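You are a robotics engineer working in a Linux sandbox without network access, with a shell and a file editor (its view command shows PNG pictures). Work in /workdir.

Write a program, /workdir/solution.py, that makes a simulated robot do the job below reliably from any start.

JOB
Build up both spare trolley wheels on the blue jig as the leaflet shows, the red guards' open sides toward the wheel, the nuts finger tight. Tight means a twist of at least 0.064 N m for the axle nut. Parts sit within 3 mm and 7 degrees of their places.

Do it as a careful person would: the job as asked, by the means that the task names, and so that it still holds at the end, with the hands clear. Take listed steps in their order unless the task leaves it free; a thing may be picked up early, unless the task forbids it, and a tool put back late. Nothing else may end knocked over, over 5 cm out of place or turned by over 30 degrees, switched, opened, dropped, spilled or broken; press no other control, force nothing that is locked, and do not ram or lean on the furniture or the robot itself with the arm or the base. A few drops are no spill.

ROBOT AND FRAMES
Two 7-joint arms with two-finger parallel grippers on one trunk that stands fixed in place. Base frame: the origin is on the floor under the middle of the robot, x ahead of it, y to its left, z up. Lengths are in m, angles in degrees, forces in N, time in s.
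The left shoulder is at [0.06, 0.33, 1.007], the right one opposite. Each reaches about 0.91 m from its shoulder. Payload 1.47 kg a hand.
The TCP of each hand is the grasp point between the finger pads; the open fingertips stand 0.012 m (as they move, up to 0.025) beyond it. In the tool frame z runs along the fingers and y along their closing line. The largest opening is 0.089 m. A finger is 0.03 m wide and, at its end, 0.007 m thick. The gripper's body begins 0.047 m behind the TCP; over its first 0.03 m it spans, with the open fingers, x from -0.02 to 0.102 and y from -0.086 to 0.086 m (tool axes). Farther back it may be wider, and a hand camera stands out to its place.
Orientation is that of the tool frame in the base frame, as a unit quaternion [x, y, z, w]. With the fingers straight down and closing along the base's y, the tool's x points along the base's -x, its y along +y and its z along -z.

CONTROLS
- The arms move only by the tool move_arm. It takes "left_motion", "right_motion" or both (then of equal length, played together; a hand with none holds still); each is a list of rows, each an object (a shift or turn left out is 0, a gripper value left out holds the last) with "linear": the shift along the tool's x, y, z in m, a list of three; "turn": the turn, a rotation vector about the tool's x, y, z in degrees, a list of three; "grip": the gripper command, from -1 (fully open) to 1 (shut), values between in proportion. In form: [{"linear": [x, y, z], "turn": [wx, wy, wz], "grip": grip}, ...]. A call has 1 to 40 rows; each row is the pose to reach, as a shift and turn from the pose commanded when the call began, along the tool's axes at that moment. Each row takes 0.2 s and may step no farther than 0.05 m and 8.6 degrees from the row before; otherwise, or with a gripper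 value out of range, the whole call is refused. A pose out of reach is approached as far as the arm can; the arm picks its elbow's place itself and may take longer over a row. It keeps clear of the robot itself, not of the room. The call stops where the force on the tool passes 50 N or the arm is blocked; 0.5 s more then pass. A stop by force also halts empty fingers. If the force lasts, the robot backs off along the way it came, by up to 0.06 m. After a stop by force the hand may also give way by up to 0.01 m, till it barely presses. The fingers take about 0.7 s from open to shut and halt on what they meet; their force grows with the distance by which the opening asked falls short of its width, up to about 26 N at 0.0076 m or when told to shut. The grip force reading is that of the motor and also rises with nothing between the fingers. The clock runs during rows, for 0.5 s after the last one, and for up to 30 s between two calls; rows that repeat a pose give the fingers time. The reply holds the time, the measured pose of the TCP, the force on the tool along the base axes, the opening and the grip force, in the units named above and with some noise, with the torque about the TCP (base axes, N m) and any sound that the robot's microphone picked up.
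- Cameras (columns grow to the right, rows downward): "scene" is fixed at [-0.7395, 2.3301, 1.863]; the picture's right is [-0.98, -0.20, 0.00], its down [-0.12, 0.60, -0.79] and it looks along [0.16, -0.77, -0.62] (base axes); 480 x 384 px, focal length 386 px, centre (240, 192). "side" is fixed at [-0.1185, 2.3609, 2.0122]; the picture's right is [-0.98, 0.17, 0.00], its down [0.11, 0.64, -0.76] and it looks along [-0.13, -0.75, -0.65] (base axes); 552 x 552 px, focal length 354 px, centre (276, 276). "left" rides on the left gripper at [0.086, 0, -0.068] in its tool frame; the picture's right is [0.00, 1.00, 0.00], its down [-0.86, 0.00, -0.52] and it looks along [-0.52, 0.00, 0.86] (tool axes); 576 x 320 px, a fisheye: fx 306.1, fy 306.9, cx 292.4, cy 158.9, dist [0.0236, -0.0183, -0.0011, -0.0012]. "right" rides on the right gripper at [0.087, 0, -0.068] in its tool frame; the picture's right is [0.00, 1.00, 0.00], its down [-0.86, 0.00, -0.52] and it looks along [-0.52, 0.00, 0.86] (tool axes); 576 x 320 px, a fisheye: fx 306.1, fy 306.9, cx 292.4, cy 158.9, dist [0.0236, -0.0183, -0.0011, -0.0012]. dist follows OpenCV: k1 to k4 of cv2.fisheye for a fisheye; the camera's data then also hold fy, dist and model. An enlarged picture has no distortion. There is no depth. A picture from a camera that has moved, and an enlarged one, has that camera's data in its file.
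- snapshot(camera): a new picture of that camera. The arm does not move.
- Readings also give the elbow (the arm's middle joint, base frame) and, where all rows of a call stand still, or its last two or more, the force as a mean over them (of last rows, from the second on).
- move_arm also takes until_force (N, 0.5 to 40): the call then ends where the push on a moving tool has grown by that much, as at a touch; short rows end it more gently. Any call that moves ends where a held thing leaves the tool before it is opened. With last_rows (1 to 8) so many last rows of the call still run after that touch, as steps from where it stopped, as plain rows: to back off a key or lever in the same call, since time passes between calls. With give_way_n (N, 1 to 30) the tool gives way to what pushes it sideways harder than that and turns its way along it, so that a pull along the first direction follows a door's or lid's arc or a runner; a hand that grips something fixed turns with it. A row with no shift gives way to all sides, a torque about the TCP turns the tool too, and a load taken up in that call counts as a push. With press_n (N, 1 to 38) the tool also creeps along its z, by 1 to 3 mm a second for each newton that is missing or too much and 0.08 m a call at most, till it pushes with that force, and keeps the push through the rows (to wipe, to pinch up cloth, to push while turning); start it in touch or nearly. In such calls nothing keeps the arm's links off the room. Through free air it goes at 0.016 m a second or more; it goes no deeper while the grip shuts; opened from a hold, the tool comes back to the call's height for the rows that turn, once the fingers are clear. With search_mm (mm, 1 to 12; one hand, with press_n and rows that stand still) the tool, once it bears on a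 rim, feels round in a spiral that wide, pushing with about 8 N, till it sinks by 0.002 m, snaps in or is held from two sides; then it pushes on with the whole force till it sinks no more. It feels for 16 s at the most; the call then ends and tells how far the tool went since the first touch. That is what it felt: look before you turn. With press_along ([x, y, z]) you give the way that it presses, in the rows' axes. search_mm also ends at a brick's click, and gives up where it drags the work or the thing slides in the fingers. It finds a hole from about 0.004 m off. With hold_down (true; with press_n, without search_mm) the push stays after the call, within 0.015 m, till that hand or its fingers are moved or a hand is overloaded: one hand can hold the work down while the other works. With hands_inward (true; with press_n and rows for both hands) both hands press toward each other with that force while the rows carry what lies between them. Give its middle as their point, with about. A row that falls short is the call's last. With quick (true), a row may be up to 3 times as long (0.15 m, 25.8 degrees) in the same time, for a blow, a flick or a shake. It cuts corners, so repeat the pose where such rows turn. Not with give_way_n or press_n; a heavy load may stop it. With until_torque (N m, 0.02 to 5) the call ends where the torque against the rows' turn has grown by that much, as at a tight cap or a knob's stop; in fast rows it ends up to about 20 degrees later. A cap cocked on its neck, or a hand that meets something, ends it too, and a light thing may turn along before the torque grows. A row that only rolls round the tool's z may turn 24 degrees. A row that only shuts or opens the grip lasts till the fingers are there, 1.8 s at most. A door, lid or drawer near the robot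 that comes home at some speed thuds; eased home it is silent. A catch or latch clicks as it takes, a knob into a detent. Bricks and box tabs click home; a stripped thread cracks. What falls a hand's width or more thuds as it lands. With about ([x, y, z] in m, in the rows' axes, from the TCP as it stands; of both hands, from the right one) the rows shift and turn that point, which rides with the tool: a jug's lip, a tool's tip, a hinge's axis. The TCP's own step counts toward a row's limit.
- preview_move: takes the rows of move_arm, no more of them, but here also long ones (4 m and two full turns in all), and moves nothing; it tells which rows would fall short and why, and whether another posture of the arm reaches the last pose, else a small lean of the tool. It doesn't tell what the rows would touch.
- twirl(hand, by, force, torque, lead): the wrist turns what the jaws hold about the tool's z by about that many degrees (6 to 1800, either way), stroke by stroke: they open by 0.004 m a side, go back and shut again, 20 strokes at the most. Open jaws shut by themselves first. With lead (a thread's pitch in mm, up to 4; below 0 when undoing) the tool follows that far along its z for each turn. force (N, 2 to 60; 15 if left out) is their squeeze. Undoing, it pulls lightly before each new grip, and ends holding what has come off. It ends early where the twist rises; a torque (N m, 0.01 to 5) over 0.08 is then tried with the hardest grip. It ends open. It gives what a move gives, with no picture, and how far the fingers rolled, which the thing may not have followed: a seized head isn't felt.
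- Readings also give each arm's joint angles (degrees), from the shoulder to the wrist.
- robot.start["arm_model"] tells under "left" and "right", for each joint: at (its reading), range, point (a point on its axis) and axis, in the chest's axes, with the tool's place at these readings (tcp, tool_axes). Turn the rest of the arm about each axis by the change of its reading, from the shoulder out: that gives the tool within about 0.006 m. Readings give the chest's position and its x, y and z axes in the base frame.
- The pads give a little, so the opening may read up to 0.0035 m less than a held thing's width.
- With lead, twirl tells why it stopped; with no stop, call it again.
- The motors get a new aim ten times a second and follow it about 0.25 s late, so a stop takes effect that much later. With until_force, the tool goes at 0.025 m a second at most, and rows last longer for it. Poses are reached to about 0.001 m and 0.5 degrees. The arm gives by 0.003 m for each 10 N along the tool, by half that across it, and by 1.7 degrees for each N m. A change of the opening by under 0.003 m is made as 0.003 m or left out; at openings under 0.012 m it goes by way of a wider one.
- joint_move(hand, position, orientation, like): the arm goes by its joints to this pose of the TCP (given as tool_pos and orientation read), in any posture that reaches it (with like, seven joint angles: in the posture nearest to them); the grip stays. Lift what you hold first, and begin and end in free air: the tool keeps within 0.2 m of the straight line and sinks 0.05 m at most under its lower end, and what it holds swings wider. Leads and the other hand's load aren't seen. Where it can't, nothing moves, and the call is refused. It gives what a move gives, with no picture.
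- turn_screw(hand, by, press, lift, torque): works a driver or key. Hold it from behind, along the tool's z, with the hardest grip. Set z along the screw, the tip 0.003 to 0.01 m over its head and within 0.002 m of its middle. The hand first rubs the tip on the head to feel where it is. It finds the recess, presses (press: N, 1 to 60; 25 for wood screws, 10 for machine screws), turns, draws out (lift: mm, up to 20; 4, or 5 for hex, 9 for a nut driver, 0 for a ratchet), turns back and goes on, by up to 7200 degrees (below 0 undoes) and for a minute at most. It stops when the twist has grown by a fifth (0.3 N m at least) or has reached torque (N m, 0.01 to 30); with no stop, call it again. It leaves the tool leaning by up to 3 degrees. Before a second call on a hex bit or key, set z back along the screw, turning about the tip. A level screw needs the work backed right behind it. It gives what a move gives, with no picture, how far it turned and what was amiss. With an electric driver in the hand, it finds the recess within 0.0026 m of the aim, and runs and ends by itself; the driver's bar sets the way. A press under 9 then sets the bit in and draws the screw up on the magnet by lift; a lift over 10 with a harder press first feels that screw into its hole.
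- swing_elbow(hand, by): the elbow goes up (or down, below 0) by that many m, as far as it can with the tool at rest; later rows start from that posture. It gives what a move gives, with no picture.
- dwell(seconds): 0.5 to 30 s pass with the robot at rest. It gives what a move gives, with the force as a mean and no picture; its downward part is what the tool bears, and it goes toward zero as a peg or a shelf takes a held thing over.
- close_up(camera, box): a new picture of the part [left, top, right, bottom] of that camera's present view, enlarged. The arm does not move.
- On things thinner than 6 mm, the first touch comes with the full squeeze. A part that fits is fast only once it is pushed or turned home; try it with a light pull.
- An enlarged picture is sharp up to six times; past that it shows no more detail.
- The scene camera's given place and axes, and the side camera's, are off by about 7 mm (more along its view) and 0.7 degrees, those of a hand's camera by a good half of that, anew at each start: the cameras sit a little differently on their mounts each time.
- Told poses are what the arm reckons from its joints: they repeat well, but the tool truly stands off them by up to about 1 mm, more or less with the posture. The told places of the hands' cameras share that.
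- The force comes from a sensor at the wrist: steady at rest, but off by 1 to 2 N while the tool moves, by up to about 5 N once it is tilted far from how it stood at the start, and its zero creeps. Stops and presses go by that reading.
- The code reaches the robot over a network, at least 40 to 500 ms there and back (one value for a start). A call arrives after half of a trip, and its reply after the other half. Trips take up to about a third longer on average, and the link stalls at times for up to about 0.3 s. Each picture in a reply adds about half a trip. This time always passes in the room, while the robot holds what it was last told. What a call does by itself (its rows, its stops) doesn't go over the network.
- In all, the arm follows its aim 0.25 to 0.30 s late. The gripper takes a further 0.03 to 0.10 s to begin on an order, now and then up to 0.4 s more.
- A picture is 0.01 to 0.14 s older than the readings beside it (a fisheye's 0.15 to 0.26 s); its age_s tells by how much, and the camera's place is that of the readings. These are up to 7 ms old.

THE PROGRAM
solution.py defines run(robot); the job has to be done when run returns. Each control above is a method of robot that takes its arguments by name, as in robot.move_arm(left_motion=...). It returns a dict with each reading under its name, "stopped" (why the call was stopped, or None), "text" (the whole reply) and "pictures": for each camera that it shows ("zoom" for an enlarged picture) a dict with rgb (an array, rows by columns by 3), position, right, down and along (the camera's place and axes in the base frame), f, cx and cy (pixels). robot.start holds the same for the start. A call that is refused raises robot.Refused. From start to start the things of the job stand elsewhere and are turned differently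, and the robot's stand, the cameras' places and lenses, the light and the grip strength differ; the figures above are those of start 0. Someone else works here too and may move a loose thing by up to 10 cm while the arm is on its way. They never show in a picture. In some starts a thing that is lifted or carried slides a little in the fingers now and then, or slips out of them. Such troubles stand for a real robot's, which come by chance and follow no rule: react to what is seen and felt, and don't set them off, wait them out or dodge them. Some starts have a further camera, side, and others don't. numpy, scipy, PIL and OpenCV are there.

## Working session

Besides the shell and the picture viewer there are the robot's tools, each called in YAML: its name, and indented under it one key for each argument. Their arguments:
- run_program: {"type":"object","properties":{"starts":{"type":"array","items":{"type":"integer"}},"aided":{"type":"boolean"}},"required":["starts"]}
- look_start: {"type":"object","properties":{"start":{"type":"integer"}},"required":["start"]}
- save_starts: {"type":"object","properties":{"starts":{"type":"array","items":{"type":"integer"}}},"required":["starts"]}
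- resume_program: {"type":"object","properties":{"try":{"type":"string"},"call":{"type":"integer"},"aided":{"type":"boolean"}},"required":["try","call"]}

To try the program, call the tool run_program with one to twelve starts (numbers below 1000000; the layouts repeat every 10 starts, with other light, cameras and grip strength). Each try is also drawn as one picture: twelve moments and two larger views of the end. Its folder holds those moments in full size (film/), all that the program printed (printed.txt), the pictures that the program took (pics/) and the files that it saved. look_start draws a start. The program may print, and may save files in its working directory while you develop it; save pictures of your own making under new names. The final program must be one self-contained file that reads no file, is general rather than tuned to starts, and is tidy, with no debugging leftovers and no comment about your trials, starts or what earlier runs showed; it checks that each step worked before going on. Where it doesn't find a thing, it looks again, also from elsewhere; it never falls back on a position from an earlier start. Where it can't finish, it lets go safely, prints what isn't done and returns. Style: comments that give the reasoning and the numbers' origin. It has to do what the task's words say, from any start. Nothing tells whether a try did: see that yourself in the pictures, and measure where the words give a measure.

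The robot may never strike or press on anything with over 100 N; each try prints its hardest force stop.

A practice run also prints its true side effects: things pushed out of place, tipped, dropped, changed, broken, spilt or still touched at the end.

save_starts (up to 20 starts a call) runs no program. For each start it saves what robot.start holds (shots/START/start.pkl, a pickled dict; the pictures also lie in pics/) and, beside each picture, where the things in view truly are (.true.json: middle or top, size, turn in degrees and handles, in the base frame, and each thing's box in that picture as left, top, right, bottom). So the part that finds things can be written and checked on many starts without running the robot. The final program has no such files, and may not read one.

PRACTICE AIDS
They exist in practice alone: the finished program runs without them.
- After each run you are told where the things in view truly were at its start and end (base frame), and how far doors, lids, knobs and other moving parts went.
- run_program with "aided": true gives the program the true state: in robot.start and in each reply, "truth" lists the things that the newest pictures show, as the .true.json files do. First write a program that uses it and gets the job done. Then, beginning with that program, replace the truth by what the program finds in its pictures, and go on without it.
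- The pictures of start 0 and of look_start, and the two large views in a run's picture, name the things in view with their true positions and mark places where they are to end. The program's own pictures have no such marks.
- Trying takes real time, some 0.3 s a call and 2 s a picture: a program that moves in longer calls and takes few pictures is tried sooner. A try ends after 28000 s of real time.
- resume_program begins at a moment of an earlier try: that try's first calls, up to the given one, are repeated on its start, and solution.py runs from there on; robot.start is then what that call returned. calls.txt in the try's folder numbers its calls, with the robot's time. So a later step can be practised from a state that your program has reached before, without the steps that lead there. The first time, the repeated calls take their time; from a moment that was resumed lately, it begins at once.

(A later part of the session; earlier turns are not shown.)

```bash
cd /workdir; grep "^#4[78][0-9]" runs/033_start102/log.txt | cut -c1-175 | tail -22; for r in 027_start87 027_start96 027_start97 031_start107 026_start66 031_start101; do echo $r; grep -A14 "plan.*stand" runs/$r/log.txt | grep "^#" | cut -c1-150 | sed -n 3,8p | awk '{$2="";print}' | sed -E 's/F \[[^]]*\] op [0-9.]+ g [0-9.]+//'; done
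```

```text
#470 t1396 move_arm right {'until_force': 4} [0.5449, -0.1188, 0.7734] F [1.7, 2.2, 0.5] op 0.0213 g 28.2 J [ 34  29 -10 113   2  41  24] E-0.234 stopped in row 21 (right hand
#471 t1397 move_arm right  [0.5449, -0.1188, 0.7733] F [1.8, 2.5, -0.1] op 0.0313 g 0.1 J [ 34  29 -10 113   2  41  24] E-0.234 
#472 t1399 move_arm right  [0.5443, -0.1187, 0.8505] F [2.1, 2.3, 0.1] op 0.0313 g 0.0 J [ 34  20 -10 111   0  51  24] E-0.253 
#473 t1401 move_arm right  [0.556, -0.0503, 0.8977] F [2.1, 2.3, -0.3] op 0.0887 g 0.0 J [ 37  22  -8 101   2  56  28] E-0.243 
#475 t1404 move_arm right  [0.5552, -0.1906, 0.8978] F [2.2, 2.3, -0.2] op 0.0887 g 0.1 J [ 27  12 -12 115   3  51  14] E-0.290 
#477 t1423 move_arm right  [0.5552, -0.1905, 0.8977] F [2.1, 2.3, -0.2] op 0.0887 g 0.0 J [ 27  12 -12 115   3  51  14] E-0.290 
#479 t1426 move_arm right  [0.5564, -0.0503, 0.8972] F [2.0, 2.5, -0.4] op 0.0887 g 0.1 J [ 35  21  -6 101   2  55  28] E-0.245 
#481 t1431 move_arm right  [0.5592, -0.3299, 1.0198] F [2.1, 2.5, -0.1] op 0.0887 g 0.1 J [ 17   4 -17 104   1  72  -1] E-0.325 
#482 t1432 joint_move right  [0.5593, -0.3301, 1.0197] F [2.0, 2.5, -0.1] op 0.0887 g 0.1 J [ 17   4 -17 104   1  72  -1] E-0.325 
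#483 t1435 move_arm right  [0.5445, -0.1172, 0.7934] F [1.5, 2.8, -0.3] op 0.032 g 0.0 J [  26   21    6  135 -130   42  154] E-0.257 
#484 t1438 move_arm right {'until_force': 6} [0.5447, -0.1194, 0.7727] F [1.3, 3.0, -0.2] op 0.032 g 0.0 J [  26   24    6  134 -132   44  157] E-0.251 
#485 t1440 move_arm right  [0.5447, -0.1194, 0.7727] F [1.4, 2.7, 0.2] op 0.0216 g 27.7 J [  26   24    6  134 -132   44  157] E-0.251 
#486 t1441 move_arm right {'until_force': 15} [0.5445, -0.1191, 0.7864] F [1.4, 2.8, -0.5] op 0.0216 g 28.1 J [  26   22    6  135 -131   42  155] E-0.256 
#487 t1446 move_arm right  [0.5627, -0.1123, 0.8121] F [2.0, 2.7, -0.2] op 0.0216 g 27.9 J [-26  30  48 122 -40  28  11] E-0.372 the right forearm leant on something, up to 41
#488 t1447 move_arm right {'until_force': 15} [0.5626, -0.1124, 0.8259] F [1.9, 2.3, -0.4] op 0.0216 g 27.5 J [-28  29  51 122 -38  29  10] E-0.372 hardest press of base, trun
#489 t1448 joint_move right  [0.5629, -0.1125, 0.8261] F [2.1, 2.8, -0.3] op 0.0216 g 28.3 J [-17  24  40 123 -25  26   1] E-0.344 hardest press of base, trunk or arm so far: 
027_start87
#149  move_arm right [0.558, -0.1273, 0.7836]  J [ 33 27 -23 128 108 50 -144] E-0.252
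#150  move_arm right {'until_force': 6} [0.5586, -0.1272, 0.7679]  J [ 32 30 -22 128 110 51 -146] E-0.24
#151  move_arm right [0.5586, -0.1269, 0.7682]  J [ 32 30 -22 128 110 51 -146] E-0.248
#152  move_arm right {'until_force': 15} [0.5589, -0.1268, 0.782]  J [ 32 27 -23 128 108 50 -144] E-0.
#153  move_arm right [0.5697, -0.1419, 0.791]  J [ 39 45 -42 98 66 82 36] E-0.209
#154  move_arm right {'until_force': 4} [0.5698, -0.142, 0.769]  J [ 38 48 -40 98 68 80 35] E-0.207 stopp
027_start96
#145  move_arm right [0.5579, -0.1262, 0.7831]  J [ 26 25 -15 130 112 45 -147] E-0.266
#146  move_arm right {'until_force': 6} [0.5573, -0.1259, 0.7673]  J [ 26 28 -15 129 114 46 -149] E-0.26
#147  move_arm right [0.5573, -0.1259, 0.7672]  J [ 26 28 -15 129 114 46 -149] E-0.262
#148  move_arm right {'until_force': 15} [0.5572, -0.1261, 0.7812]  J [ 26 25 -15 130 112 45 -147] E-0.
#149  move_arm right [0.563, -0.0973, 0.7907]  J [ 60 58 -38 74 1 81 -52] E-0.111
#150  move_arm right {'until_force': 4} [0.563, -0.0966, 0.7689]  J [ 60 60 -37 74 1 80 -52] E-0.109 stopp
027_start97
#151  move_arm right [0.557, -0.1273, 0.7836]  J [ 30 25 -18 130 112 46 -146] E-0.260
#152  move_arm right {'until_force': 6} [0.5568, -0.127, 0.7681]  J [ 29 28 -18 129 114 47 -148] E-0.255
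#153  move_arm right [0.5568, -0.127, 0.7681]  J [ 29 28 -18 129 114 47 -148] E-0.255
#154  move_arm right {'until_force': 15} [0.5565, -0.1274, 0.7817]  J [ 30 26 -18 130 112 46 -146] E-0.
#155  move_arm right [0.5694, -0.1417, 0.7904]  J [ 38 45 -41 98 66 81 36] E-0.212
#156  move_arm right {'until_force': 4} [0.5697, -0.1419, 0.7691]  J [ 37 47 -39 98 67 80 35] E-0.210 stoppe
031_start107
#149  move_arm right [0.5566, -0.1288, 0.7838]  J [ 25 26 -16 129 107 48 -146] E-0.269
#150  move_arm right {'until_force': 6} [0.5568, -0.1288, 0.7681]  J [ 25 28 -15 128 108 48 -148] E-0.265
#151  move_arm right [0.5568, -0.1288, 0.7681]  J [ 25 28 -15 128 108 48 -148] E-0.265
#152  move_arm right {'until_force': 15} [0.557, -0.1283, 0.7816]  J [ 25 26 -15 128 107 48 -146] E-0.26
#153  move_arm right [0.5694, -0.142, 0.7911]  J [ 38 45 -41 98 66 81 37] E-0.212
#154  move_arm right {'until_force': 4} [0.5699, -0.1421, 0.7697]  J [ 37 47 -39 98 67 80 35] E-0.210 stopp
026_start66
#233  move_arm right [0.5452, -0.1334, 0.7841]  J [ 61 25 -37 136 160 33 -153] E-0.205
#234  move_arm right {'until_force': 6} [0.5449, -0.1327, 0.7676]  J [ 60 28 -37 136 162 36 -152] E-0.194
#235  move_arm right [0.5448, -0.1328, 0.7676]  J [ 60 28 -37 136 162 36 -152] E-0.194
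#236  move_arm right {'until_force': 15} [0.5449, -0.1332, 0.7812]  J [ 61 25 -37 136 161 33 -152] E-0.
#237  move_arm right [0.5627, -0.098, 0.7906]  J [ 62 58 -39 75 2 81 -53] E-0.108
#238  move_arm right {'until_force': 4} [0.563, -0.0973, 0.7705]  J [ 61 60 -38 74 2 80 -52] E-0.106 stoppe
031_start101
#410  move_arm left [0.5435, -0.2739, 0.793]  J [ 37 64 9 84 -32 -30 7] E0.150
#411  move_arm left {'until_force': 6} [0.5447, -0.2737, 0.7727]  J [ 38 67 9 82 -32 -31 6] E0.147
#412  move_arm left [0.5447, -0.2736, 0.7725]  J [ 38 67 9 82 -32 -31 6] E0.147
#413  move_arm left {'until_force': 15} [0.5435, -0.2736, 0.7861]  J [ 37 65 9 84 -32 -30 6] E0.149
#414  move_arm left [0.5732, -0.1046, 0.7798]  J [ 38 59 -12 61 40 72 62] E0.167
#415  move_arm left {'until_force': 4} [0.5738, -0.1048, 0.7697]  J [ 38 60 -12 60 40 71 62] E0.166 stoppe
```

```bash
cd /workdir; ls; cat build.sh; wc -l src/*
```

```text
__pycache__
build.sh
pics
runs
scratch
shots
solution.py
src
start0
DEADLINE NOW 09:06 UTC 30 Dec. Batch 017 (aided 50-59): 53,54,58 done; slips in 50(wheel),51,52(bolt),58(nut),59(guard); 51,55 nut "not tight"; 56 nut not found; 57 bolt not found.
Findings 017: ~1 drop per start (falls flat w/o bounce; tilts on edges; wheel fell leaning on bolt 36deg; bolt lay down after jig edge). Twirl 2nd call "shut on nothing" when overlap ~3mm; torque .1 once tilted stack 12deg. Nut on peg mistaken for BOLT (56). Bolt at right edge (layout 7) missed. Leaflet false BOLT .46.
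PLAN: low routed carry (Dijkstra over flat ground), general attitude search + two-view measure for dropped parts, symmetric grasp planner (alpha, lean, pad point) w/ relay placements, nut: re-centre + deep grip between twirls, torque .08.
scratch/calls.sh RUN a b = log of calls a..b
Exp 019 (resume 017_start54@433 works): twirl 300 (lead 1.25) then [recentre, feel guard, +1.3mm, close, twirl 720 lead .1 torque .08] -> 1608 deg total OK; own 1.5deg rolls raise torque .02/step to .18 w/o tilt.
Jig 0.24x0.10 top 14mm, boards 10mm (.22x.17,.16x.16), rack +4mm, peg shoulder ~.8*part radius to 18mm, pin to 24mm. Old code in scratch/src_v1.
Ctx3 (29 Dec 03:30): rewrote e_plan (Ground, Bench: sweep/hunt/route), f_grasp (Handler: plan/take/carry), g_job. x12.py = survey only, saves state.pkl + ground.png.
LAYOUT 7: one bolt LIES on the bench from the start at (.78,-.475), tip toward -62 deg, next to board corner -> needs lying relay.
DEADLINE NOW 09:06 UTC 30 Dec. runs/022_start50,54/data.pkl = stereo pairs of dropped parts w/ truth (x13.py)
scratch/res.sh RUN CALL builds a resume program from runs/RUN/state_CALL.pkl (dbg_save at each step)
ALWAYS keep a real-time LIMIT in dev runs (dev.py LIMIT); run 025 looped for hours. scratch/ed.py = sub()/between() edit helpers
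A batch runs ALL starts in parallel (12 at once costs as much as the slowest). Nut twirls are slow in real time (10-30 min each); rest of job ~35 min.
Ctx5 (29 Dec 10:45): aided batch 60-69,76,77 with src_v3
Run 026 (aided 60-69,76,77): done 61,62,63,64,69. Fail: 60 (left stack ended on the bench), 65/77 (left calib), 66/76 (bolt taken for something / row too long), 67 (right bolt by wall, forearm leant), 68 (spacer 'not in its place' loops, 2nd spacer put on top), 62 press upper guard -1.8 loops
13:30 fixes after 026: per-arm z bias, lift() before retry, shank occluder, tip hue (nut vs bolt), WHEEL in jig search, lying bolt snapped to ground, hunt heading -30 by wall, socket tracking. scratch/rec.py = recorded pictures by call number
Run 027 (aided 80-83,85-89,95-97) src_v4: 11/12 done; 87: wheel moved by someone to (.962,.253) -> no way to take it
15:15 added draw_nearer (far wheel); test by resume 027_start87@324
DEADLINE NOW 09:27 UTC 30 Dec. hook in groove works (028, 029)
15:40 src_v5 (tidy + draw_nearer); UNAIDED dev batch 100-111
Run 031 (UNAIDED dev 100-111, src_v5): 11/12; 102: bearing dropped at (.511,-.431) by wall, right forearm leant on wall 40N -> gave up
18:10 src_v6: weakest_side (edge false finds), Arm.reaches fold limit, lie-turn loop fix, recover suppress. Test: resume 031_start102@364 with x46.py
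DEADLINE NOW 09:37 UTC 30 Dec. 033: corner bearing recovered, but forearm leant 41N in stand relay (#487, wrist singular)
#!/bin/bash
# ./build.sh -> final; ./build.sh dev -> with logging; ./build.sh scratch/xN.py -> experiment.  Lines ending in "# DEV" are dropped from the final.
cd /workdir
if [ "$1" = dev ]; then cat src/*.py scratch/dev.py > solution.py
elif [ -n "$1" ]; then cat src/*.py $1 scratch/dev.py > solution.py
else cat src/*.py | grep -v '# DEV$' > solution.py; fi
python3 -m py_compile solution.py
   60 src/a_head.py
  403 src/b_view.py
   63 src/c_shapes.py
  383 src/d_arm.py
  277 src/e_plan.py
  269 src/f_grasp.py
  321 src/g_job.py
 1776 total
```

```bash
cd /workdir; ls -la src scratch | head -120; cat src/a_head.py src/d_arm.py
```

```text
scratch:
total 9032
drwxr-xr-x 8 agent agent    4096 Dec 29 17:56 .
drwxr-xr-x 9 agent agent    4096 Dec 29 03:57 ..
-rw-r--r-- 1 agent agent     663 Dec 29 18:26 _res.py
-rw-r--r-- 1 agent agent 1156719 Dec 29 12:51 a.png
-rw-r--r-- 1 agent agent 1310436 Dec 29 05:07 b.png
-rw-r--r-- 1 agent agent    1718 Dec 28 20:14 base.py
-rwxr-xr-x 1 agent agent     380 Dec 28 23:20 brief.sh
-rwxr-xr-x 1 agent agent     235 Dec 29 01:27 calls.sh
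-rw-r--r-- 1 agent agent    6763 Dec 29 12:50 dev.py
-rw-r--r-- 1 agent agent    1505 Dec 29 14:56 e40.py
-rw-r--r-- 1 agent agent     897 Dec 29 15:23 e41.py
-rw-r--r-- 1 agent agent     369 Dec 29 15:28 e42.py
-rw-r--r-- 1 agent agent    1267 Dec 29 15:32 e43.py
-rw-r--r-- 1 agent agent    5298 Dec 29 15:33 e44.py
-rw-r--r-- 1 agent agent    1933 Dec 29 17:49 e45.py
-rw-r--r-- 1 agent agent    1636 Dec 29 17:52 e46.py
-rw-r--r-- 1 agent agent     489 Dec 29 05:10 ed.py
-rw-r--r-- 1 agent agent    1499 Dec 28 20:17 geo.py
-rw-r--r-- 1 agent agent    1577 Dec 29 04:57 hl.py
-rw-r--r-- 1 agent agent    1404 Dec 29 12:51 lib.py
-rw-r--r-- 1 agent agent 2516340 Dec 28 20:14 m0.png
-rw-r--r-- 1 agent agent 2481647 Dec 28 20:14 m5.png
-rw-r--r-- 1 agent agent     979 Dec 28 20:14 mont.py
-rw-r--r-- 1 agent agent     573 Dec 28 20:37 mont2.py
-rw-r--r-- 1 agent agent    1531 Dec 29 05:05 o1.txt
-rw-r--r-- 1 agent agent    1869 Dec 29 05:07 o2.txt
-rw-r--r-- 1 agent agent    4377 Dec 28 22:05 old_plan.py
-rw-r--r-- 1 agent agent    1361 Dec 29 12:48 rec.py
-rwxr-xr-x 1 agent agent     224 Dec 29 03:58 res.sh
-rw-r--r-- 1 agent agent     979 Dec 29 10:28 sim.py
drwxr-xr-x 2 agent agent    4096 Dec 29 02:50 src_v1
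drwxr-xr-x 2 agent agent    4096 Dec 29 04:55 src_v2
drwxr-xr-x 2 agent agent    4096 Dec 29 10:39 src_v3
drwxr-xr-x 2 agent agent    4096 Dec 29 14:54 src_v4
drwxr-xr-x 2 agent agent    4096 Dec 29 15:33 src_v5
drwxr-xr-x 2 agent agent    4096 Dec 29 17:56 src_v6
-rw-r--r-- 1 agent agent    1029 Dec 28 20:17 t1.py
-rw-r--r-- 1 agent agent    1216 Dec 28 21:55 t10.py
-rw-r--r-- 1 agent agent     335 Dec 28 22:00 t11.py
-rw-r--r-- 1 agent agent    1550 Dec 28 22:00 t12.py
-rw-r--r-- 1 agent agent    2090 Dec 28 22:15 t13.py
-rw-r--r-- 1 agent agent    1767 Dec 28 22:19 t14.py
-rw-r--r-- 1 agent agent  697575 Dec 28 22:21 t14_12.pkl
-rw-r--r-- 1 agent agent  697575 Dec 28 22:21 t14_19.pkl
-rw-r--r-- 1 agent agent     921 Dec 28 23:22 t15.py
-rw-r--r-- 1 agent agent     618 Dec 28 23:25 t16.py
-rw-r--r-- 1 agent agent     998 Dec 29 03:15 t17.py
-rw-r--r-- 1 agent agent    1086 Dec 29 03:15 t18.py
-rw-r--r-- 1 agent agent    1656 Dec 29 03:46 t19.py
-rw-r--r-- 1 agent agent    2804 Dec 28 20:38 t2.py
-rw-r--r-- 1 agent agent    1005 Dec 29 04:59 t20.py
-rw-r--r-- 1 agent agent     687 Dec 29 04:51 t21.py
-rw-r--r-- 1 agent agent     420 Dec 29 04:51 t22.py
-rw-r--r-- 1 agent agent    1970 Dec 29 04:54 t23.py
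-rw-r--r-- 1 agent agent    1453 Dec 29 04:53 t24.py
-rw-r--r-- 1 agent agent     987 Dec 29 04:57 t25.py
-rw-r--r-- 1 agent agent     421 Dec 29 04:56 t26.py
-rw-r--r-- 1 agent agent     477 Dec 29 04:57 t27.py
-rw-r--r-- 1 agent agent     595 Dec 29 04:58 t28.py
-rw-r--r-- 1 agent agent     577 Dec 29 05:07 t29.py
-rw-r--r-- 1 agent agent     535 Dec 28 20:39 t3.py
-rw-r--r-- 1 agent agent    1066 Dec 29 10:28 t30.py
-rw-r--r-- 1 agent agent     894 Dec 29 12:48 t31.py
-rw-r--r-- 1 agent agent     799 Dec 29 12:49 t32.py
-rw-r--r-- 1 agent agent    1715 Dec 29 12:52 t33.py
-rw-r--r-- 1 agent agent    1149 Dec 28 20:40 t4.py
-rw-r--r-- 1 agent agent     637 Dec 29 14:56 t40.py
-rw-r--r-- 1 agent agent     643 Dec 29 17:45 t41.py
-rw-r--r-- 1 agent agent    1626 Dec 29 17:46 t42.py
-rw-r--r-- 1 agent agent     407 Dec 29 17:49 t43.py
-rw-r--r-- 1 agent agent     513 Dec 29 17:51 t44.py
-rw-r--r-- 1 agent agent     519 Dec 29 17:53 t45.py
-rw-r--r-- 1 agent agent    3289 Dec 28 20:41 t5.py
-rw-r--r-- 1 agent agent    3255 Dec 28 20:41 t6.py
-rw-r--r-- 1 agent agent     941 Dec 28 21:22 t7.py
-rw-r--r-- 1 agent agent     528 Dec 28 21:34 t8.py
-rw-r--r-- 1 agent agent     516 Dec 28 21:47 t9.py
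-rw-r--r-- 1 agent agent    1597 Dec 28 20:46 x1.py
-rw-r--r-- 1 agent agent    1471 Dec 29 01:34 x10.py
-rw-r--r-- 1 agent agent     626 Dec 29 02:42 x11.py
-rw-r--r-- 1 agent agent     531 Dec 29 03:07 x12.py
-rw-r--r-- 1 agent agent    3886 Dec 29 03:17 x13.py
-rw-r--r-- 1 agent agent    3954 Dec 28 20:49 x2.py
-rw-r--r-- 1 agent agent    4705 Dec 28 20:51 x3.py
-rw-r--r-- 1 agent agent    5044 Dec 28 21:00 x4.py
-rw-r--r-- 1 agent agent     852 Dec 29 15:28 x40.py
-rw-r--r-- 1 agent agent     635 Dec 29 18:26 x46.py
-rw-r--r-- 1 agent agent     946 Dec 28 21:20 x5.py
-rw-r--r-- 1 agent agent    1560 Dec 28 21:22 x6.py
-rw-r--r-- 1 agent agent     638 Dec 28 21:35 x7.py
-rw-r--r-- 1 agent agent    1401 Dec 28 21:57 x8.py
-rw-r--r-- 1 agent agent    1606 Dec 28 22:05 x9.py
-rw-r--r-- 1 agent agent    3598 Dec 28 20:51 xcommon.py

src:
total 112
drwxr-xr-x 2 agent agent  4096 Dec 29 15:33 .
drwxr-xr-x 9 agent agent  4096 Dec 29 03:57 ..
-rw-r--r-- 1 agent agent  1874 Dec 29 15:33 a_head.py
-rw-r--r-- 1 agent agent 21025 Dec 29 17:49 b_view.py
-rw-r--r-- 1 agent agent  3544 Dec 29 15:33 c_shapes.py
-rw-r--r-- 1 agent agent 19799 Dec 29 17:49 d_arm.py
-rw-r--r-- 1 agent agent 16593 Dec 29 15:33 e_plan.py
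-rw-r--r-- 1 agent agent 16115 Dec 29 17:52 f_grasp.py
-rw-r--r-- 1 agent agent 16091 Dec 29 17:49 g_job.py
"""Builds up two trolley wheels on the blue jig, in the order of the leaflet.

The parts are found by laying models of their edges over enlarged pictures from the hand cameras, which are first
calibrated on the jig's sockets.  Each part is gripped, carried low, aimed by a look at it and at the bolt, lowered
until it touches, and then checked by sight or by touch.  A part that slips or was moved is sought and taken again.
The nuts are run down until the wrist reads the twist that the job asks for, with a margin.

Lengths are in m and angles in degrees, in the base frame; a pose is a place and a matrix whose columns are its axes.
"""
import collections
import contextlib
import functools
import itertools

import cv2
import numpy as np
from scipy import ndimage, sparse
from scipy.optimize import least_squares
from scipy.sparse.csgraph import dijkstra
from scipy.spatial.transform import Rotation

MM = 0.001
UP = np.array([0.0, 0.0, 1.0])
BENCH = 0.74  # a first guess of the bench's height, for looking only: every part's height is measured


def rot(vector):
    """Rotation matrix of a rotation vector in radians."""
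    return Rotation.from_rotvec(vector).as_matrix()


def rot_z(degrees):
    return rot(UP * np.radians(degrees))


def unit(v):
    return v / np.maximum(np.linalg.norm(v, axis=-1, keepdims=True), 1e-12)


def wrap(angle, period=360.0):
    return (angle + period / 2) % period - period / 2


def alike(axes, other):
    """Whether two orientations are within 15 degrees of each other."""
    return np.trace(axes.T @ other) > 1 + 2 * np.cos(np.radians(15))


def at_height(point, z):
    return np.array([point[0], point[1], z])


def apart(a, b):
    """Distance in plan of two points, or of many from one."""
    return np.hypot(a[..., 0] - b[0], a[..., 1] - b[1])


def grid(x, y, z):
    return np.array(list(itertools.product(x, y, z)))



# ---------------------------------------------------------------- the arms

CRUISE = BENCH + 0.11  # with the TCP this high the fingers pass 20 mm over a bolt in the jig


class Trouble(Exception):
    """A step did not go as planned."""


class Fatal(Trouble):
    """Trying again would not help."""


class Slipped(Trouble):
    """The held part is gone from the fingers."""


def hand_axes(heading, lean):
    """Fingers down, their tips leaning by lean toward heading; the camera is on that side.

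    So the wrist is in the middle of its range, and a leaning hand has its camera on top."""
    return rot_z(heading) @ rot([0, -np.radians(lean), 0]) @ np.diag([1.0, -1.0, -1.0])


def forward(axes):
    """The level direction from the hand's fingers to its camera."""
    return unit(np.array([-axes[1, 1], axes[0, 1], 0.0]))


def way_out(axes):
    """The steepest direction along the finger pads: the hand comes and goes that way."""
    return unit(UP - axes[:, 1] * axes[2, 1])


def finger_length(opening):
    """How far the fingertips stand beyond the TCP: they swing on 55 mm links (fitted to touches)."""
    return np.sqrt(0.055 ** 2 - (opening / 2 - 0.009) ** 2) - 0.0298


def finger_corner(opening):
    """The fingertips' rear corner in the tool frame (they are 30 mm wide): a leaning hand's lowest point."""
    return np.array([-0.015, 0.0, finger_length(opening)])


def grip_for(opening):
    return float(np.clip(1 - (opening + 0.0008) / 0.045, -1, 1))


@functools.lru_cache
def hand_points(opening):
    """Points on the hand's outside in the tool frame, read off pictures of one hand taken by the other.

    The fingers are given 0.7 mm all round for the errors of sight and of the arm."""
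    pad, tip, wide = opening / 2, finger_length(opening) + 0.0007, np.linspace(-1, 1, 11)
    knuckle = np.linspace([0, pad + 0.018, tip - 0.042], [0, 0.052 + 0.39 * opening, -0.042], 6)
    half = np.vstack([grid(0.0157 * wide, pad + np.array([-0.0007, 0.0035, 0.0077]), tip - np.arange(0, 0.04, 0.004)),
                      grid([-0.008, 0, 0.008], [pad + 0.013], tip - np.arange(0.012, 0.04, 0.005)),
                      knuckle + [0.007, 0, 0], knuckle - [0.007, 0, 0],
                      grid(0.027 * wide, np.linspace(0, 0.05, 7), [-0.037]),  # body
                      grid([-0.036, 0.036], [0, 0.025, 0.05], [-0.08, -0.11, -0.14, -0.17]),
                      grid([-0.059], [0, 0.01, 0.02], [-0.074, -0.087, -0.1, -0.113]),  # box on its back
                      grid([0.07, 0.09, 0.107], [0, 0.015], [-0.062, -0.08, -0.098])])  # camera
    return np.vstack([half, half * [1, -1, 1]])


class Arm:
    """One arm with its camera.  It keeps track of the commanded pose, which rows start from."""

    def __init__(self, robot, side):
        self.robot, self.side, self.reply = robot, side, robot.start
        self.outward = 1 if side == "left" else -1  # the sign of y on this arm's side
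        self.chest, self.model = np.array(robot.start["chest position"]), robot.start["arm_model"][side]
        self.shoulder = self.chest + self.model["point"][0]
        self.wall = 0.0  # the y of the wall on the right, as far as the map has shown it yet
        self.bias = np.zeros(3)  # how much higher this arm tells things than both arms do on average
        self.lens = robot.start["pictures"][side]
        place, axes = self.told_camera(self.lens)
        self.mount = self.axes.T @ (place - self.place), self.axes.T @ axes
        self.mount_error = np.zeros(6)  # shift and turn of the true camera, in the told one's axes
        self.blue = 0.0
        self.at_rest = False
        self.restart_aim()

    def read(self, name):
        return np.array(self.reply[f"{self.side}_{name}"])

    @property
    def place(self):
        return self.read("tool_pos") - self.bias

    @property
    def axes(self):
        return Rotation.from_quat(self.read("orientation")).as_matrix()

    @property
    def opening(self):
        return float(self.read("opening"))

    def heading_to(self, point):
        return float(np.degrees(np.arctan2(point[1] - self.shoulder[1], point[0] - self.shoulder[0])))

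    def heading_of(self, place, axes, turned=None):
        """The hand's heading, counted so that it stays within the wrist's range: near that of the arm + turned."""
        ahead, middle = forward(axes), self.heading_to(place) + (45 * self.outward if turned is None else turned)
        return middle + wrap(np.degrees(np.arctan2(ahead[1], ahead[0])) - middle)

    def awkwardness(self, place, axes):
        """A cost, roughly in degrees of lean; infinite where the camera or the hand's back would be lower than
        the fingers.  Turning inward swings the elbow out, toward the wall, so that goes less far."""
        lean = np.degrees(np.arctan2(axes[:, 2] @ forward(axes), -axes[2, 2]))
        aside = np.degrees(np.arcsin(min(abs(axes[2, 1]), 1.0)))
        turn = (self.heading_of(place, axes) - self.heading_to(place)) * self.outward
        if aside > 25 or not -41 < lean < 63 or not -60 <= turn <= 150:
            return np.inf
        return max(lean, -2 * lean) + 2 * aside + 0.1 * abs(turn) + 0.3 * max(turn - 60, 0)

    def wrist(self, place, axes):
        """The wrist's middle: by arm_model 0.247 m behind the TCP and 0.076 m off the tool's axis."""
        behind = place - 0.247 * axes[:, 2]
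        inward = self.shoulder - behind
        return behind + 0.076 * unit(inward - axes[:, 2] * (inward @ axes[:, 2]))

    def spare_reach(self, place, axes):
        """How far the elbow is from straight; upper arm and forearm span 0.649 m."""
        return 0.649 - np.linalg.norm(self.wrist(place, axes) - self.shoulder)

    def reaches(self, place, axes, spare=0.01):
        """Neither stretched, nor folded by over 145 degrees, where the wrist flips and throws the elbow about."""
        return spare < self.spare_reach(place, axes) < 0.335

    def least_lean(self, point):
        """The lean that the hand needs to have its TCP at point."""
        return next((lean for lean in range(3, 60)
                     if self.spare_reach(point, hand_axes(self.heading_to(point), lean)) > 0.008), 60)

    def posture(self, joints):
        """By arm_model, at these joint angles: the TCP, the tool's axes, the elbow and the Jacobian."""
        model, turn, shift, points, hinges = self.model, np.eye(3), self.chest, [], []
        for point, hinge, angle in zip(model["point"], unit(np.array(model["axis"])), joints - model["at"]):
            points.append(turn @ point + shift)
            hinges.append(turn @ hinge)
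            turn = turn @ rot(hinge * np.radians(angle))
            shift = points[-1] - turn @ point
        tcp = turn @ model["tcp"] + shift
        jacobian = np.hstack([np.cross(hinges, tcp - points), hinges]).T
        return tcp, turn @ np.transpose(model["tool_axes"]), points[3], jacobian

    def follow(self, joints, poses):
        """The joint angles at each of these poses: the arm changes them the least that it can."""
        for place, axes in poses:
            for _ in range(3):
                tcp, now, _, jacobian = self.posture(joints)
                miss = np.r_[place - tcp, Rotation.from_matrix(axes @ now.T).as_rotvec()]
                damped = jacobian @ jacobian.T + 1e-4 * np.eye(6)
                joints = joints + np.degrees(jacobian.T @ np.linalg.solve(damped, miss))
            yield joints

    # -- moving

    def tuck_elbow(self, poses):
        """Swing the elbow first, if along these poses it would come near the wall.

        The forearm touches the wall when the elbow is 0.147 m from it.  In steps of 20 degrees of the
        joints, the tool stays within some 3 mm."""
        def room(joints):
            return min(self.posture(later)[2][1] for later in self.follow(joints, poses)) - wall

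        steps, wall = [self.read("joint angles")], min(self.wall, self.shoulder[1] - 0.17)  # the robot stands clear
        while room(steps[-1]) < 0.163 and len(steps) < 8:
            idle = np.linalg.svd(self.posture(steps[-1])[3])[2][-1]  # the change of the joints that moves no tool
            swings = [next(self.follow(steps[-1] + by * idle, [(self.aim, self.aim_axes)])) for by in (-20, 20)]
            swung = max(swings, key=room)
            if room(swung) < room(steps[-1]) + MM:
                break
            steps.append(swung)
        if room(steps[-1]) < 0.153:
            raise Trouble("the elbow would meet the wall")
        for joints in steps[1:]:
            self.joint_move(self.aim, self.aim_axes, joints)
        if len(steps) > 1: print('RES tuck', len(steps) - 1, self.robot.n)  # DEV

    def call(self, control, **arguments):
        try:
            self.reply = control(**arguments)
        except self.robot.Refused as refusal:
            raise Trouble(f"the {self.side} arm can't make that move") from refusal

    def joint_move(self, place, axes, like):
        self.call(self.robot.joint_move, hand=self.side, position=(place + self.bias).tolist(),
                  orientation=Rotation.from_matrix(axes).as_quat().tolist(), like=list(map(float, like)))
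        self.aim, self.aim_axes = place, axes
        self.mind_stop()

    def mind_stop(self, expected=False):
        """Whether the last call was stopped; raises unless that was by a touch that was asked for."""
        stop = self.reply["stopped"] or ""
        if stop or np.linalg.norm(self.place - self.aim) > 3 * MM:
            self.restart_aim()
        if "left the tool" in stop:
            raise Slipped("it slipped out of the fingers")
        if stop and not expected:
            raise Trouble(f"the {self.side} arm met something")
        return bool(stop)

    def restart_aim(self):
        self.aim, self.aim_axes, self.aim_count = self.place, self.axes, 1

    def play(self, poses, grip=None, **options):
        """Run through poses, a row each; True if a touch that was asked for ended it."""
        self.at_rest = False
        for first in range(0, len(poses), 40):
            part = poses[first:first + 40]
            rows = [{"linear": (self.aim_axes.T @ (place - self.aim)).tolist(),
                     "turn": Rotation.from_matrix(self.aim_axes.T @ axes).as_rotvec(degrees=True).tolist(),
                     **({} if grip is None else {"grip": grip})} for place, axes in part]
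            self.call(self.robot.move_arm, **{self.side + "_motion": rows}, **options)
            self.aim, self.aim_axes = part[-1]
            if self.mind_stop(expected=bool(options)):
                return True
            # Each pose is reached with a chance error of some 0.3 mm: average these out of the aim.
            self.aim_count = min(self.aim_count + 1, 6)
            self.aim = self.aim + (self.place - self.aim) / self.aim_count
            turn = Rotation.from_matrix(self.axes @ self.aim_axes.T).as_rotvec()
            self.aim_axes = rot(turn / self.aim_count) @ self.aim_axes
        return False

    def turns_to(self, goal, goal_axes, count):
        """Axes in count steps from the present ones to those at a goal, the way round that the wrist can go."""
        turned = self.outward * self.read("joint angles")[6]
        swing = self.heading_of(goal, goal_axes) - self.heading_of(self.aim, self.aim_axes, turned)
        tilt = Rotation.from_matrix(rot_z(-swing) @ goal_axes @ self.aim_axes.T).as_rotvec()
        return [rot_z(swing * share) @ rot(tilt * share) @ self.aim_axes for share in np.linspace(0, 1, count + 1)]

    def go(self, *targets, step=0.03, rest=2, far=False, **options):
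        """Straight lines through targets (place, axes); rest rows let the arm and its camera settle."""
        poses, (place, axes) = [], (self.aim, self.aim_axes)
        for goal, goal_axes in targets:
            turn = Rotation.from_matrix(goal_axes @ axes.T).as_rotvec()
            count = int(max(np.linalg.norm(goal - place) / step, np.degrees(np.linalg.norm(turn)) / 8)) + 1
            poses += [(place + (goal - place) * k / count, rot(turn * k / count) @ axes) for k in range(1, count + 1)]
            place, axes = goal, goal_axes
        if far and self.side == "right":
            self.tuck_elbow(poses)
        return self.play(poses + poses[-1:] * rest, **options)

    def shift(self, by, **options):
        return self.go((self.aim + by, self.aim_axes), **options)

    def travel(self, place, axes, height=CRUISE, **options):
        """Up to height (of the TCP), across, and down to the pose."""
        way = np.linspace(at_height(self.aim, max(self.aim[2], height)), at_height(place, max(place[2], height)), 3)
        poses = list(zip(way, self.turns_to(place, axes, 2)))[int(self.aim[2] >= height):]
        self.go(*poses, *[(place, axes)] * int(place[2] < height), far=True, **options)
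        if np.linalg.norm(self.place - place) > 5 * MM:
            raise Trouble(f"the {self.side} arm fell short")

    def lower(self, depth, force, step=1.2 * MM):
        """Straight down until a touch; True if there was one.  The arm goes on for 0.25 s after it, so
        at 6 mm/s and its stiffness of 3.3 N/mm the push grows by 5 N more at most."""
        return self.shift(-UP * depth, step=step, rest=0, until_force=force)

    def feel_in(self):
        """Feel round for the hole with a light push straight down."""
        print('RES search')  # DEV
        self.play([(self.aim, self.aim_axes)] * 2, press_n=8, search_mm=3, press_along=(-UP @ self.aim_axes).tolist())
        self.restart_aim()
        return True

    def twirl(self, by, lead):
        """True if the twist rose to 0.08 N m; for more, twirl grips so hard that it tips the stack."""
        self.call(self.robot.twirl, hand=self.side, by=by, force=15, torque=0.08, lead=lead)
        self.restart_aim()
        return "torque asked for" in self.reply["text"]

    def rise(self, height):
        if self.aim[2] < height - 2 * MM:
            self.go((at_height(self.aim, height), self.aim_axes), rest=0)

    def set_fingers(self, opening):
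        self.play([(self.aim, self.aim_axes)] * 2, grip=grip_for(opening))

    def shut(self):
        self.play([(self.aim, self.aim_axes)] * 3, grip=1)

    def rest(self, first_move=False):
        """To the rest pose, high and to the arm's own side, in a posture with the elbow swung inward.

        That keeps the forearm off the wall; along rows the elbow wanders, so it is set anew here."""
        place, axes = at_height(self.shoulder + [0.5, 0, 0], 1.02), hand_axes(0, 0)
        if self.at_rest:
            return
        if not first_move:
            self.rise(CRUISE)
            with contextlib.suppress(Trouble):
                self.travel(place, axes, rest=0)
        self.joint_move(place, axes, np.array([-25, 5, 20, 110, 0, 70, -5]) * self.outward ** np.arange(1, 8))
        self.at_rest = True

    # -- looking

    def told_camera(self, picture):
        u, _, v = np.linalg.svd(np.array([picture["right"], picture["down"], picture["along"]], float).T)
        return picture["position"] - self.bias, u @ v

    def finger_boxes(self):
        """The fingers as boxes, with 1 mm to spare: 7 mm thick at the end, 12 mm from 20 mm behind it."""
        boxes, tip = [], finger_length(self.opening)
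        for sign, (back, thick) in itertools.product((-1, 1), ((0.0, 0.007), (0.02, 0.012))):
            middle = [0, sign * (self.opening + thick + MM) / 2, tip - back - 0.04]
            boxes.append((self.place + self.axes @ middle, self.axes, np.array([0.016, thick / 2 + MM, 0.041])))
        return boxes

    def view_of(self, picture, told=None):
        place, axes = told or self.told_camera(picture)
        shift, turn = self.mount_error[:3], rot(self.mount_error[3:])
        return View(picture, place + axes @ shift, axes @ turn, self.finger_boxes(), self.blue)

    def wide_view(self):
        return self.view_of(self.robot.snapshot(camera=self.side)["pictures"][self.side])

    def close_picture(self, point, radius):
        """An enlarged picture of what lies within radius of point; 96 px is the sixfold one."""
        view = self.view_of(self.lens, (self.place + self.axes @ self.mount[0], self.axes @ self.mount[1]))
        size = np.array(view.rgb.shape[1::-1])
        half = int(np.clip(radius / np.linalg.norm(point - view.place) * view.focal[0], 48, size.min() / 2))
        u, v = np.clip(view.project(point), half, size - half).astype(int).tolist()
        return self.robot.close_up(camera=self.side, box=[u - half, v - half, u + half, v + half])["pictures"]["zoom"]

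    def close_view(self, point, radius):
        return self.view_of(self.close_picture(point, radius))

    def feel_height(self, point, opening):
        """Touch a level surface at point with the fingers' corners, until two touches agree."""
        tcp = point + UP * 0.025 + 0.015 * unit(point - self.shoulder)
        axes = hand_axes(self.heading_to(point), self.least_lean(tcp))
        self.go((point + UP * 0.02 - axes @ finger_corner(opening), axes), grip=grip_for(opening))
        heights = []
        while len(heights) < 5 and self.lower(0.042, 4):
            heights.append((self.place + self.axes @ finger_corner(self.opening))[2])
            self.shift(UP * 3 * MM, rest=1)
            if len(heights) > 1 and abs(heights[-1] - heights[-2]) < 0.4 * MM:
                return np.mean(heights[-2:])
        raise Trouble("the jig could not be felt")

    def calibrate(self, socket):
        """Find how the camera really sits, and return the socket's true place.

        Shifted views of the socket give the camera's turn, turned views its offset from the tool's axis.
        No view can tell its offset along that axis, so a touch on the socket's top settles that."""
        heading, sights = self.heading_to(socket.place), []

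        def misses(x, height):
            gaps = [(c + a @ (x[:3] + rot(x[3:6]) @ q) - x[6:], a @ unit(q)) for c, a, q in sights]
            # A fit is good to 0.15 mm across the line of sight, and a fifth as good along it.
            return np.concatenate([(gap - 0.8 * ray * (ray @ gap)) / (0.15 * MM) for gap, ray in gaps]
                                  + [x[:3] / 0.005, x[3:6] / 0.007, [(x[8] - height) / (0.1 * MM)]])

        def solve(height):
            x = least_squares(misses, np.r_[self.mount_error, socket.top], x_scale=MM, args=(height,)).x
            self.mount_error = x[:6]
            print('calib', (x * 1000).round(2), (misses(x, height)[:-7] * 0.15).round(2)) if len(sights) > 5 else 0  # DEV
            return socket.moved(x[6:] - socket.top)

        if self.least_lean(socket.top + UP * 0.025) > 20:
            raise Trouble("the jig is out of reach")
        for turn, back, aside, above in ((0, 40, 0, 140), (0, 55, 0, 55), (0, 35, 35, 50), (0, 35, -35, 50),
                                         (50, 30, 0, 50), (100, 30, 0, 50), (150, 30, 0, 50)):
            self.go((socket.top + rot_z(heading) @ [-back, aside, above] * MM,
                     hand_axes(heading + turn * self.outward, 0)), grip=-1)
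            picture = self.close_picture(socket.top, 0.03)
            view = self.view_of(picture)
            rises = range(-6, 7, 2) if sights else range(-18, 19, 3)
            fit = locate(view, variants(socket, rises, along=socket.top - view.place), 0.016, (0.02, 0.02, 0))
            dbg(view, [fit], 'cal')  # DEV
            if fit.support > LIKELY:
                sights.append((*self.told_camera(picture), view.axes.T @ (fit.top - view.place)))
                socket = solve(fit.top[2])
        if len(sights) < 5:
            raise Trouble(f"the {self.side} camera could not be calibrated")
        self.go((self.aim, hand_axes(heading + 75 * self.outward, 0)), rest=0)
        return solve(self.feel_height(socket.top, 0.02))
```

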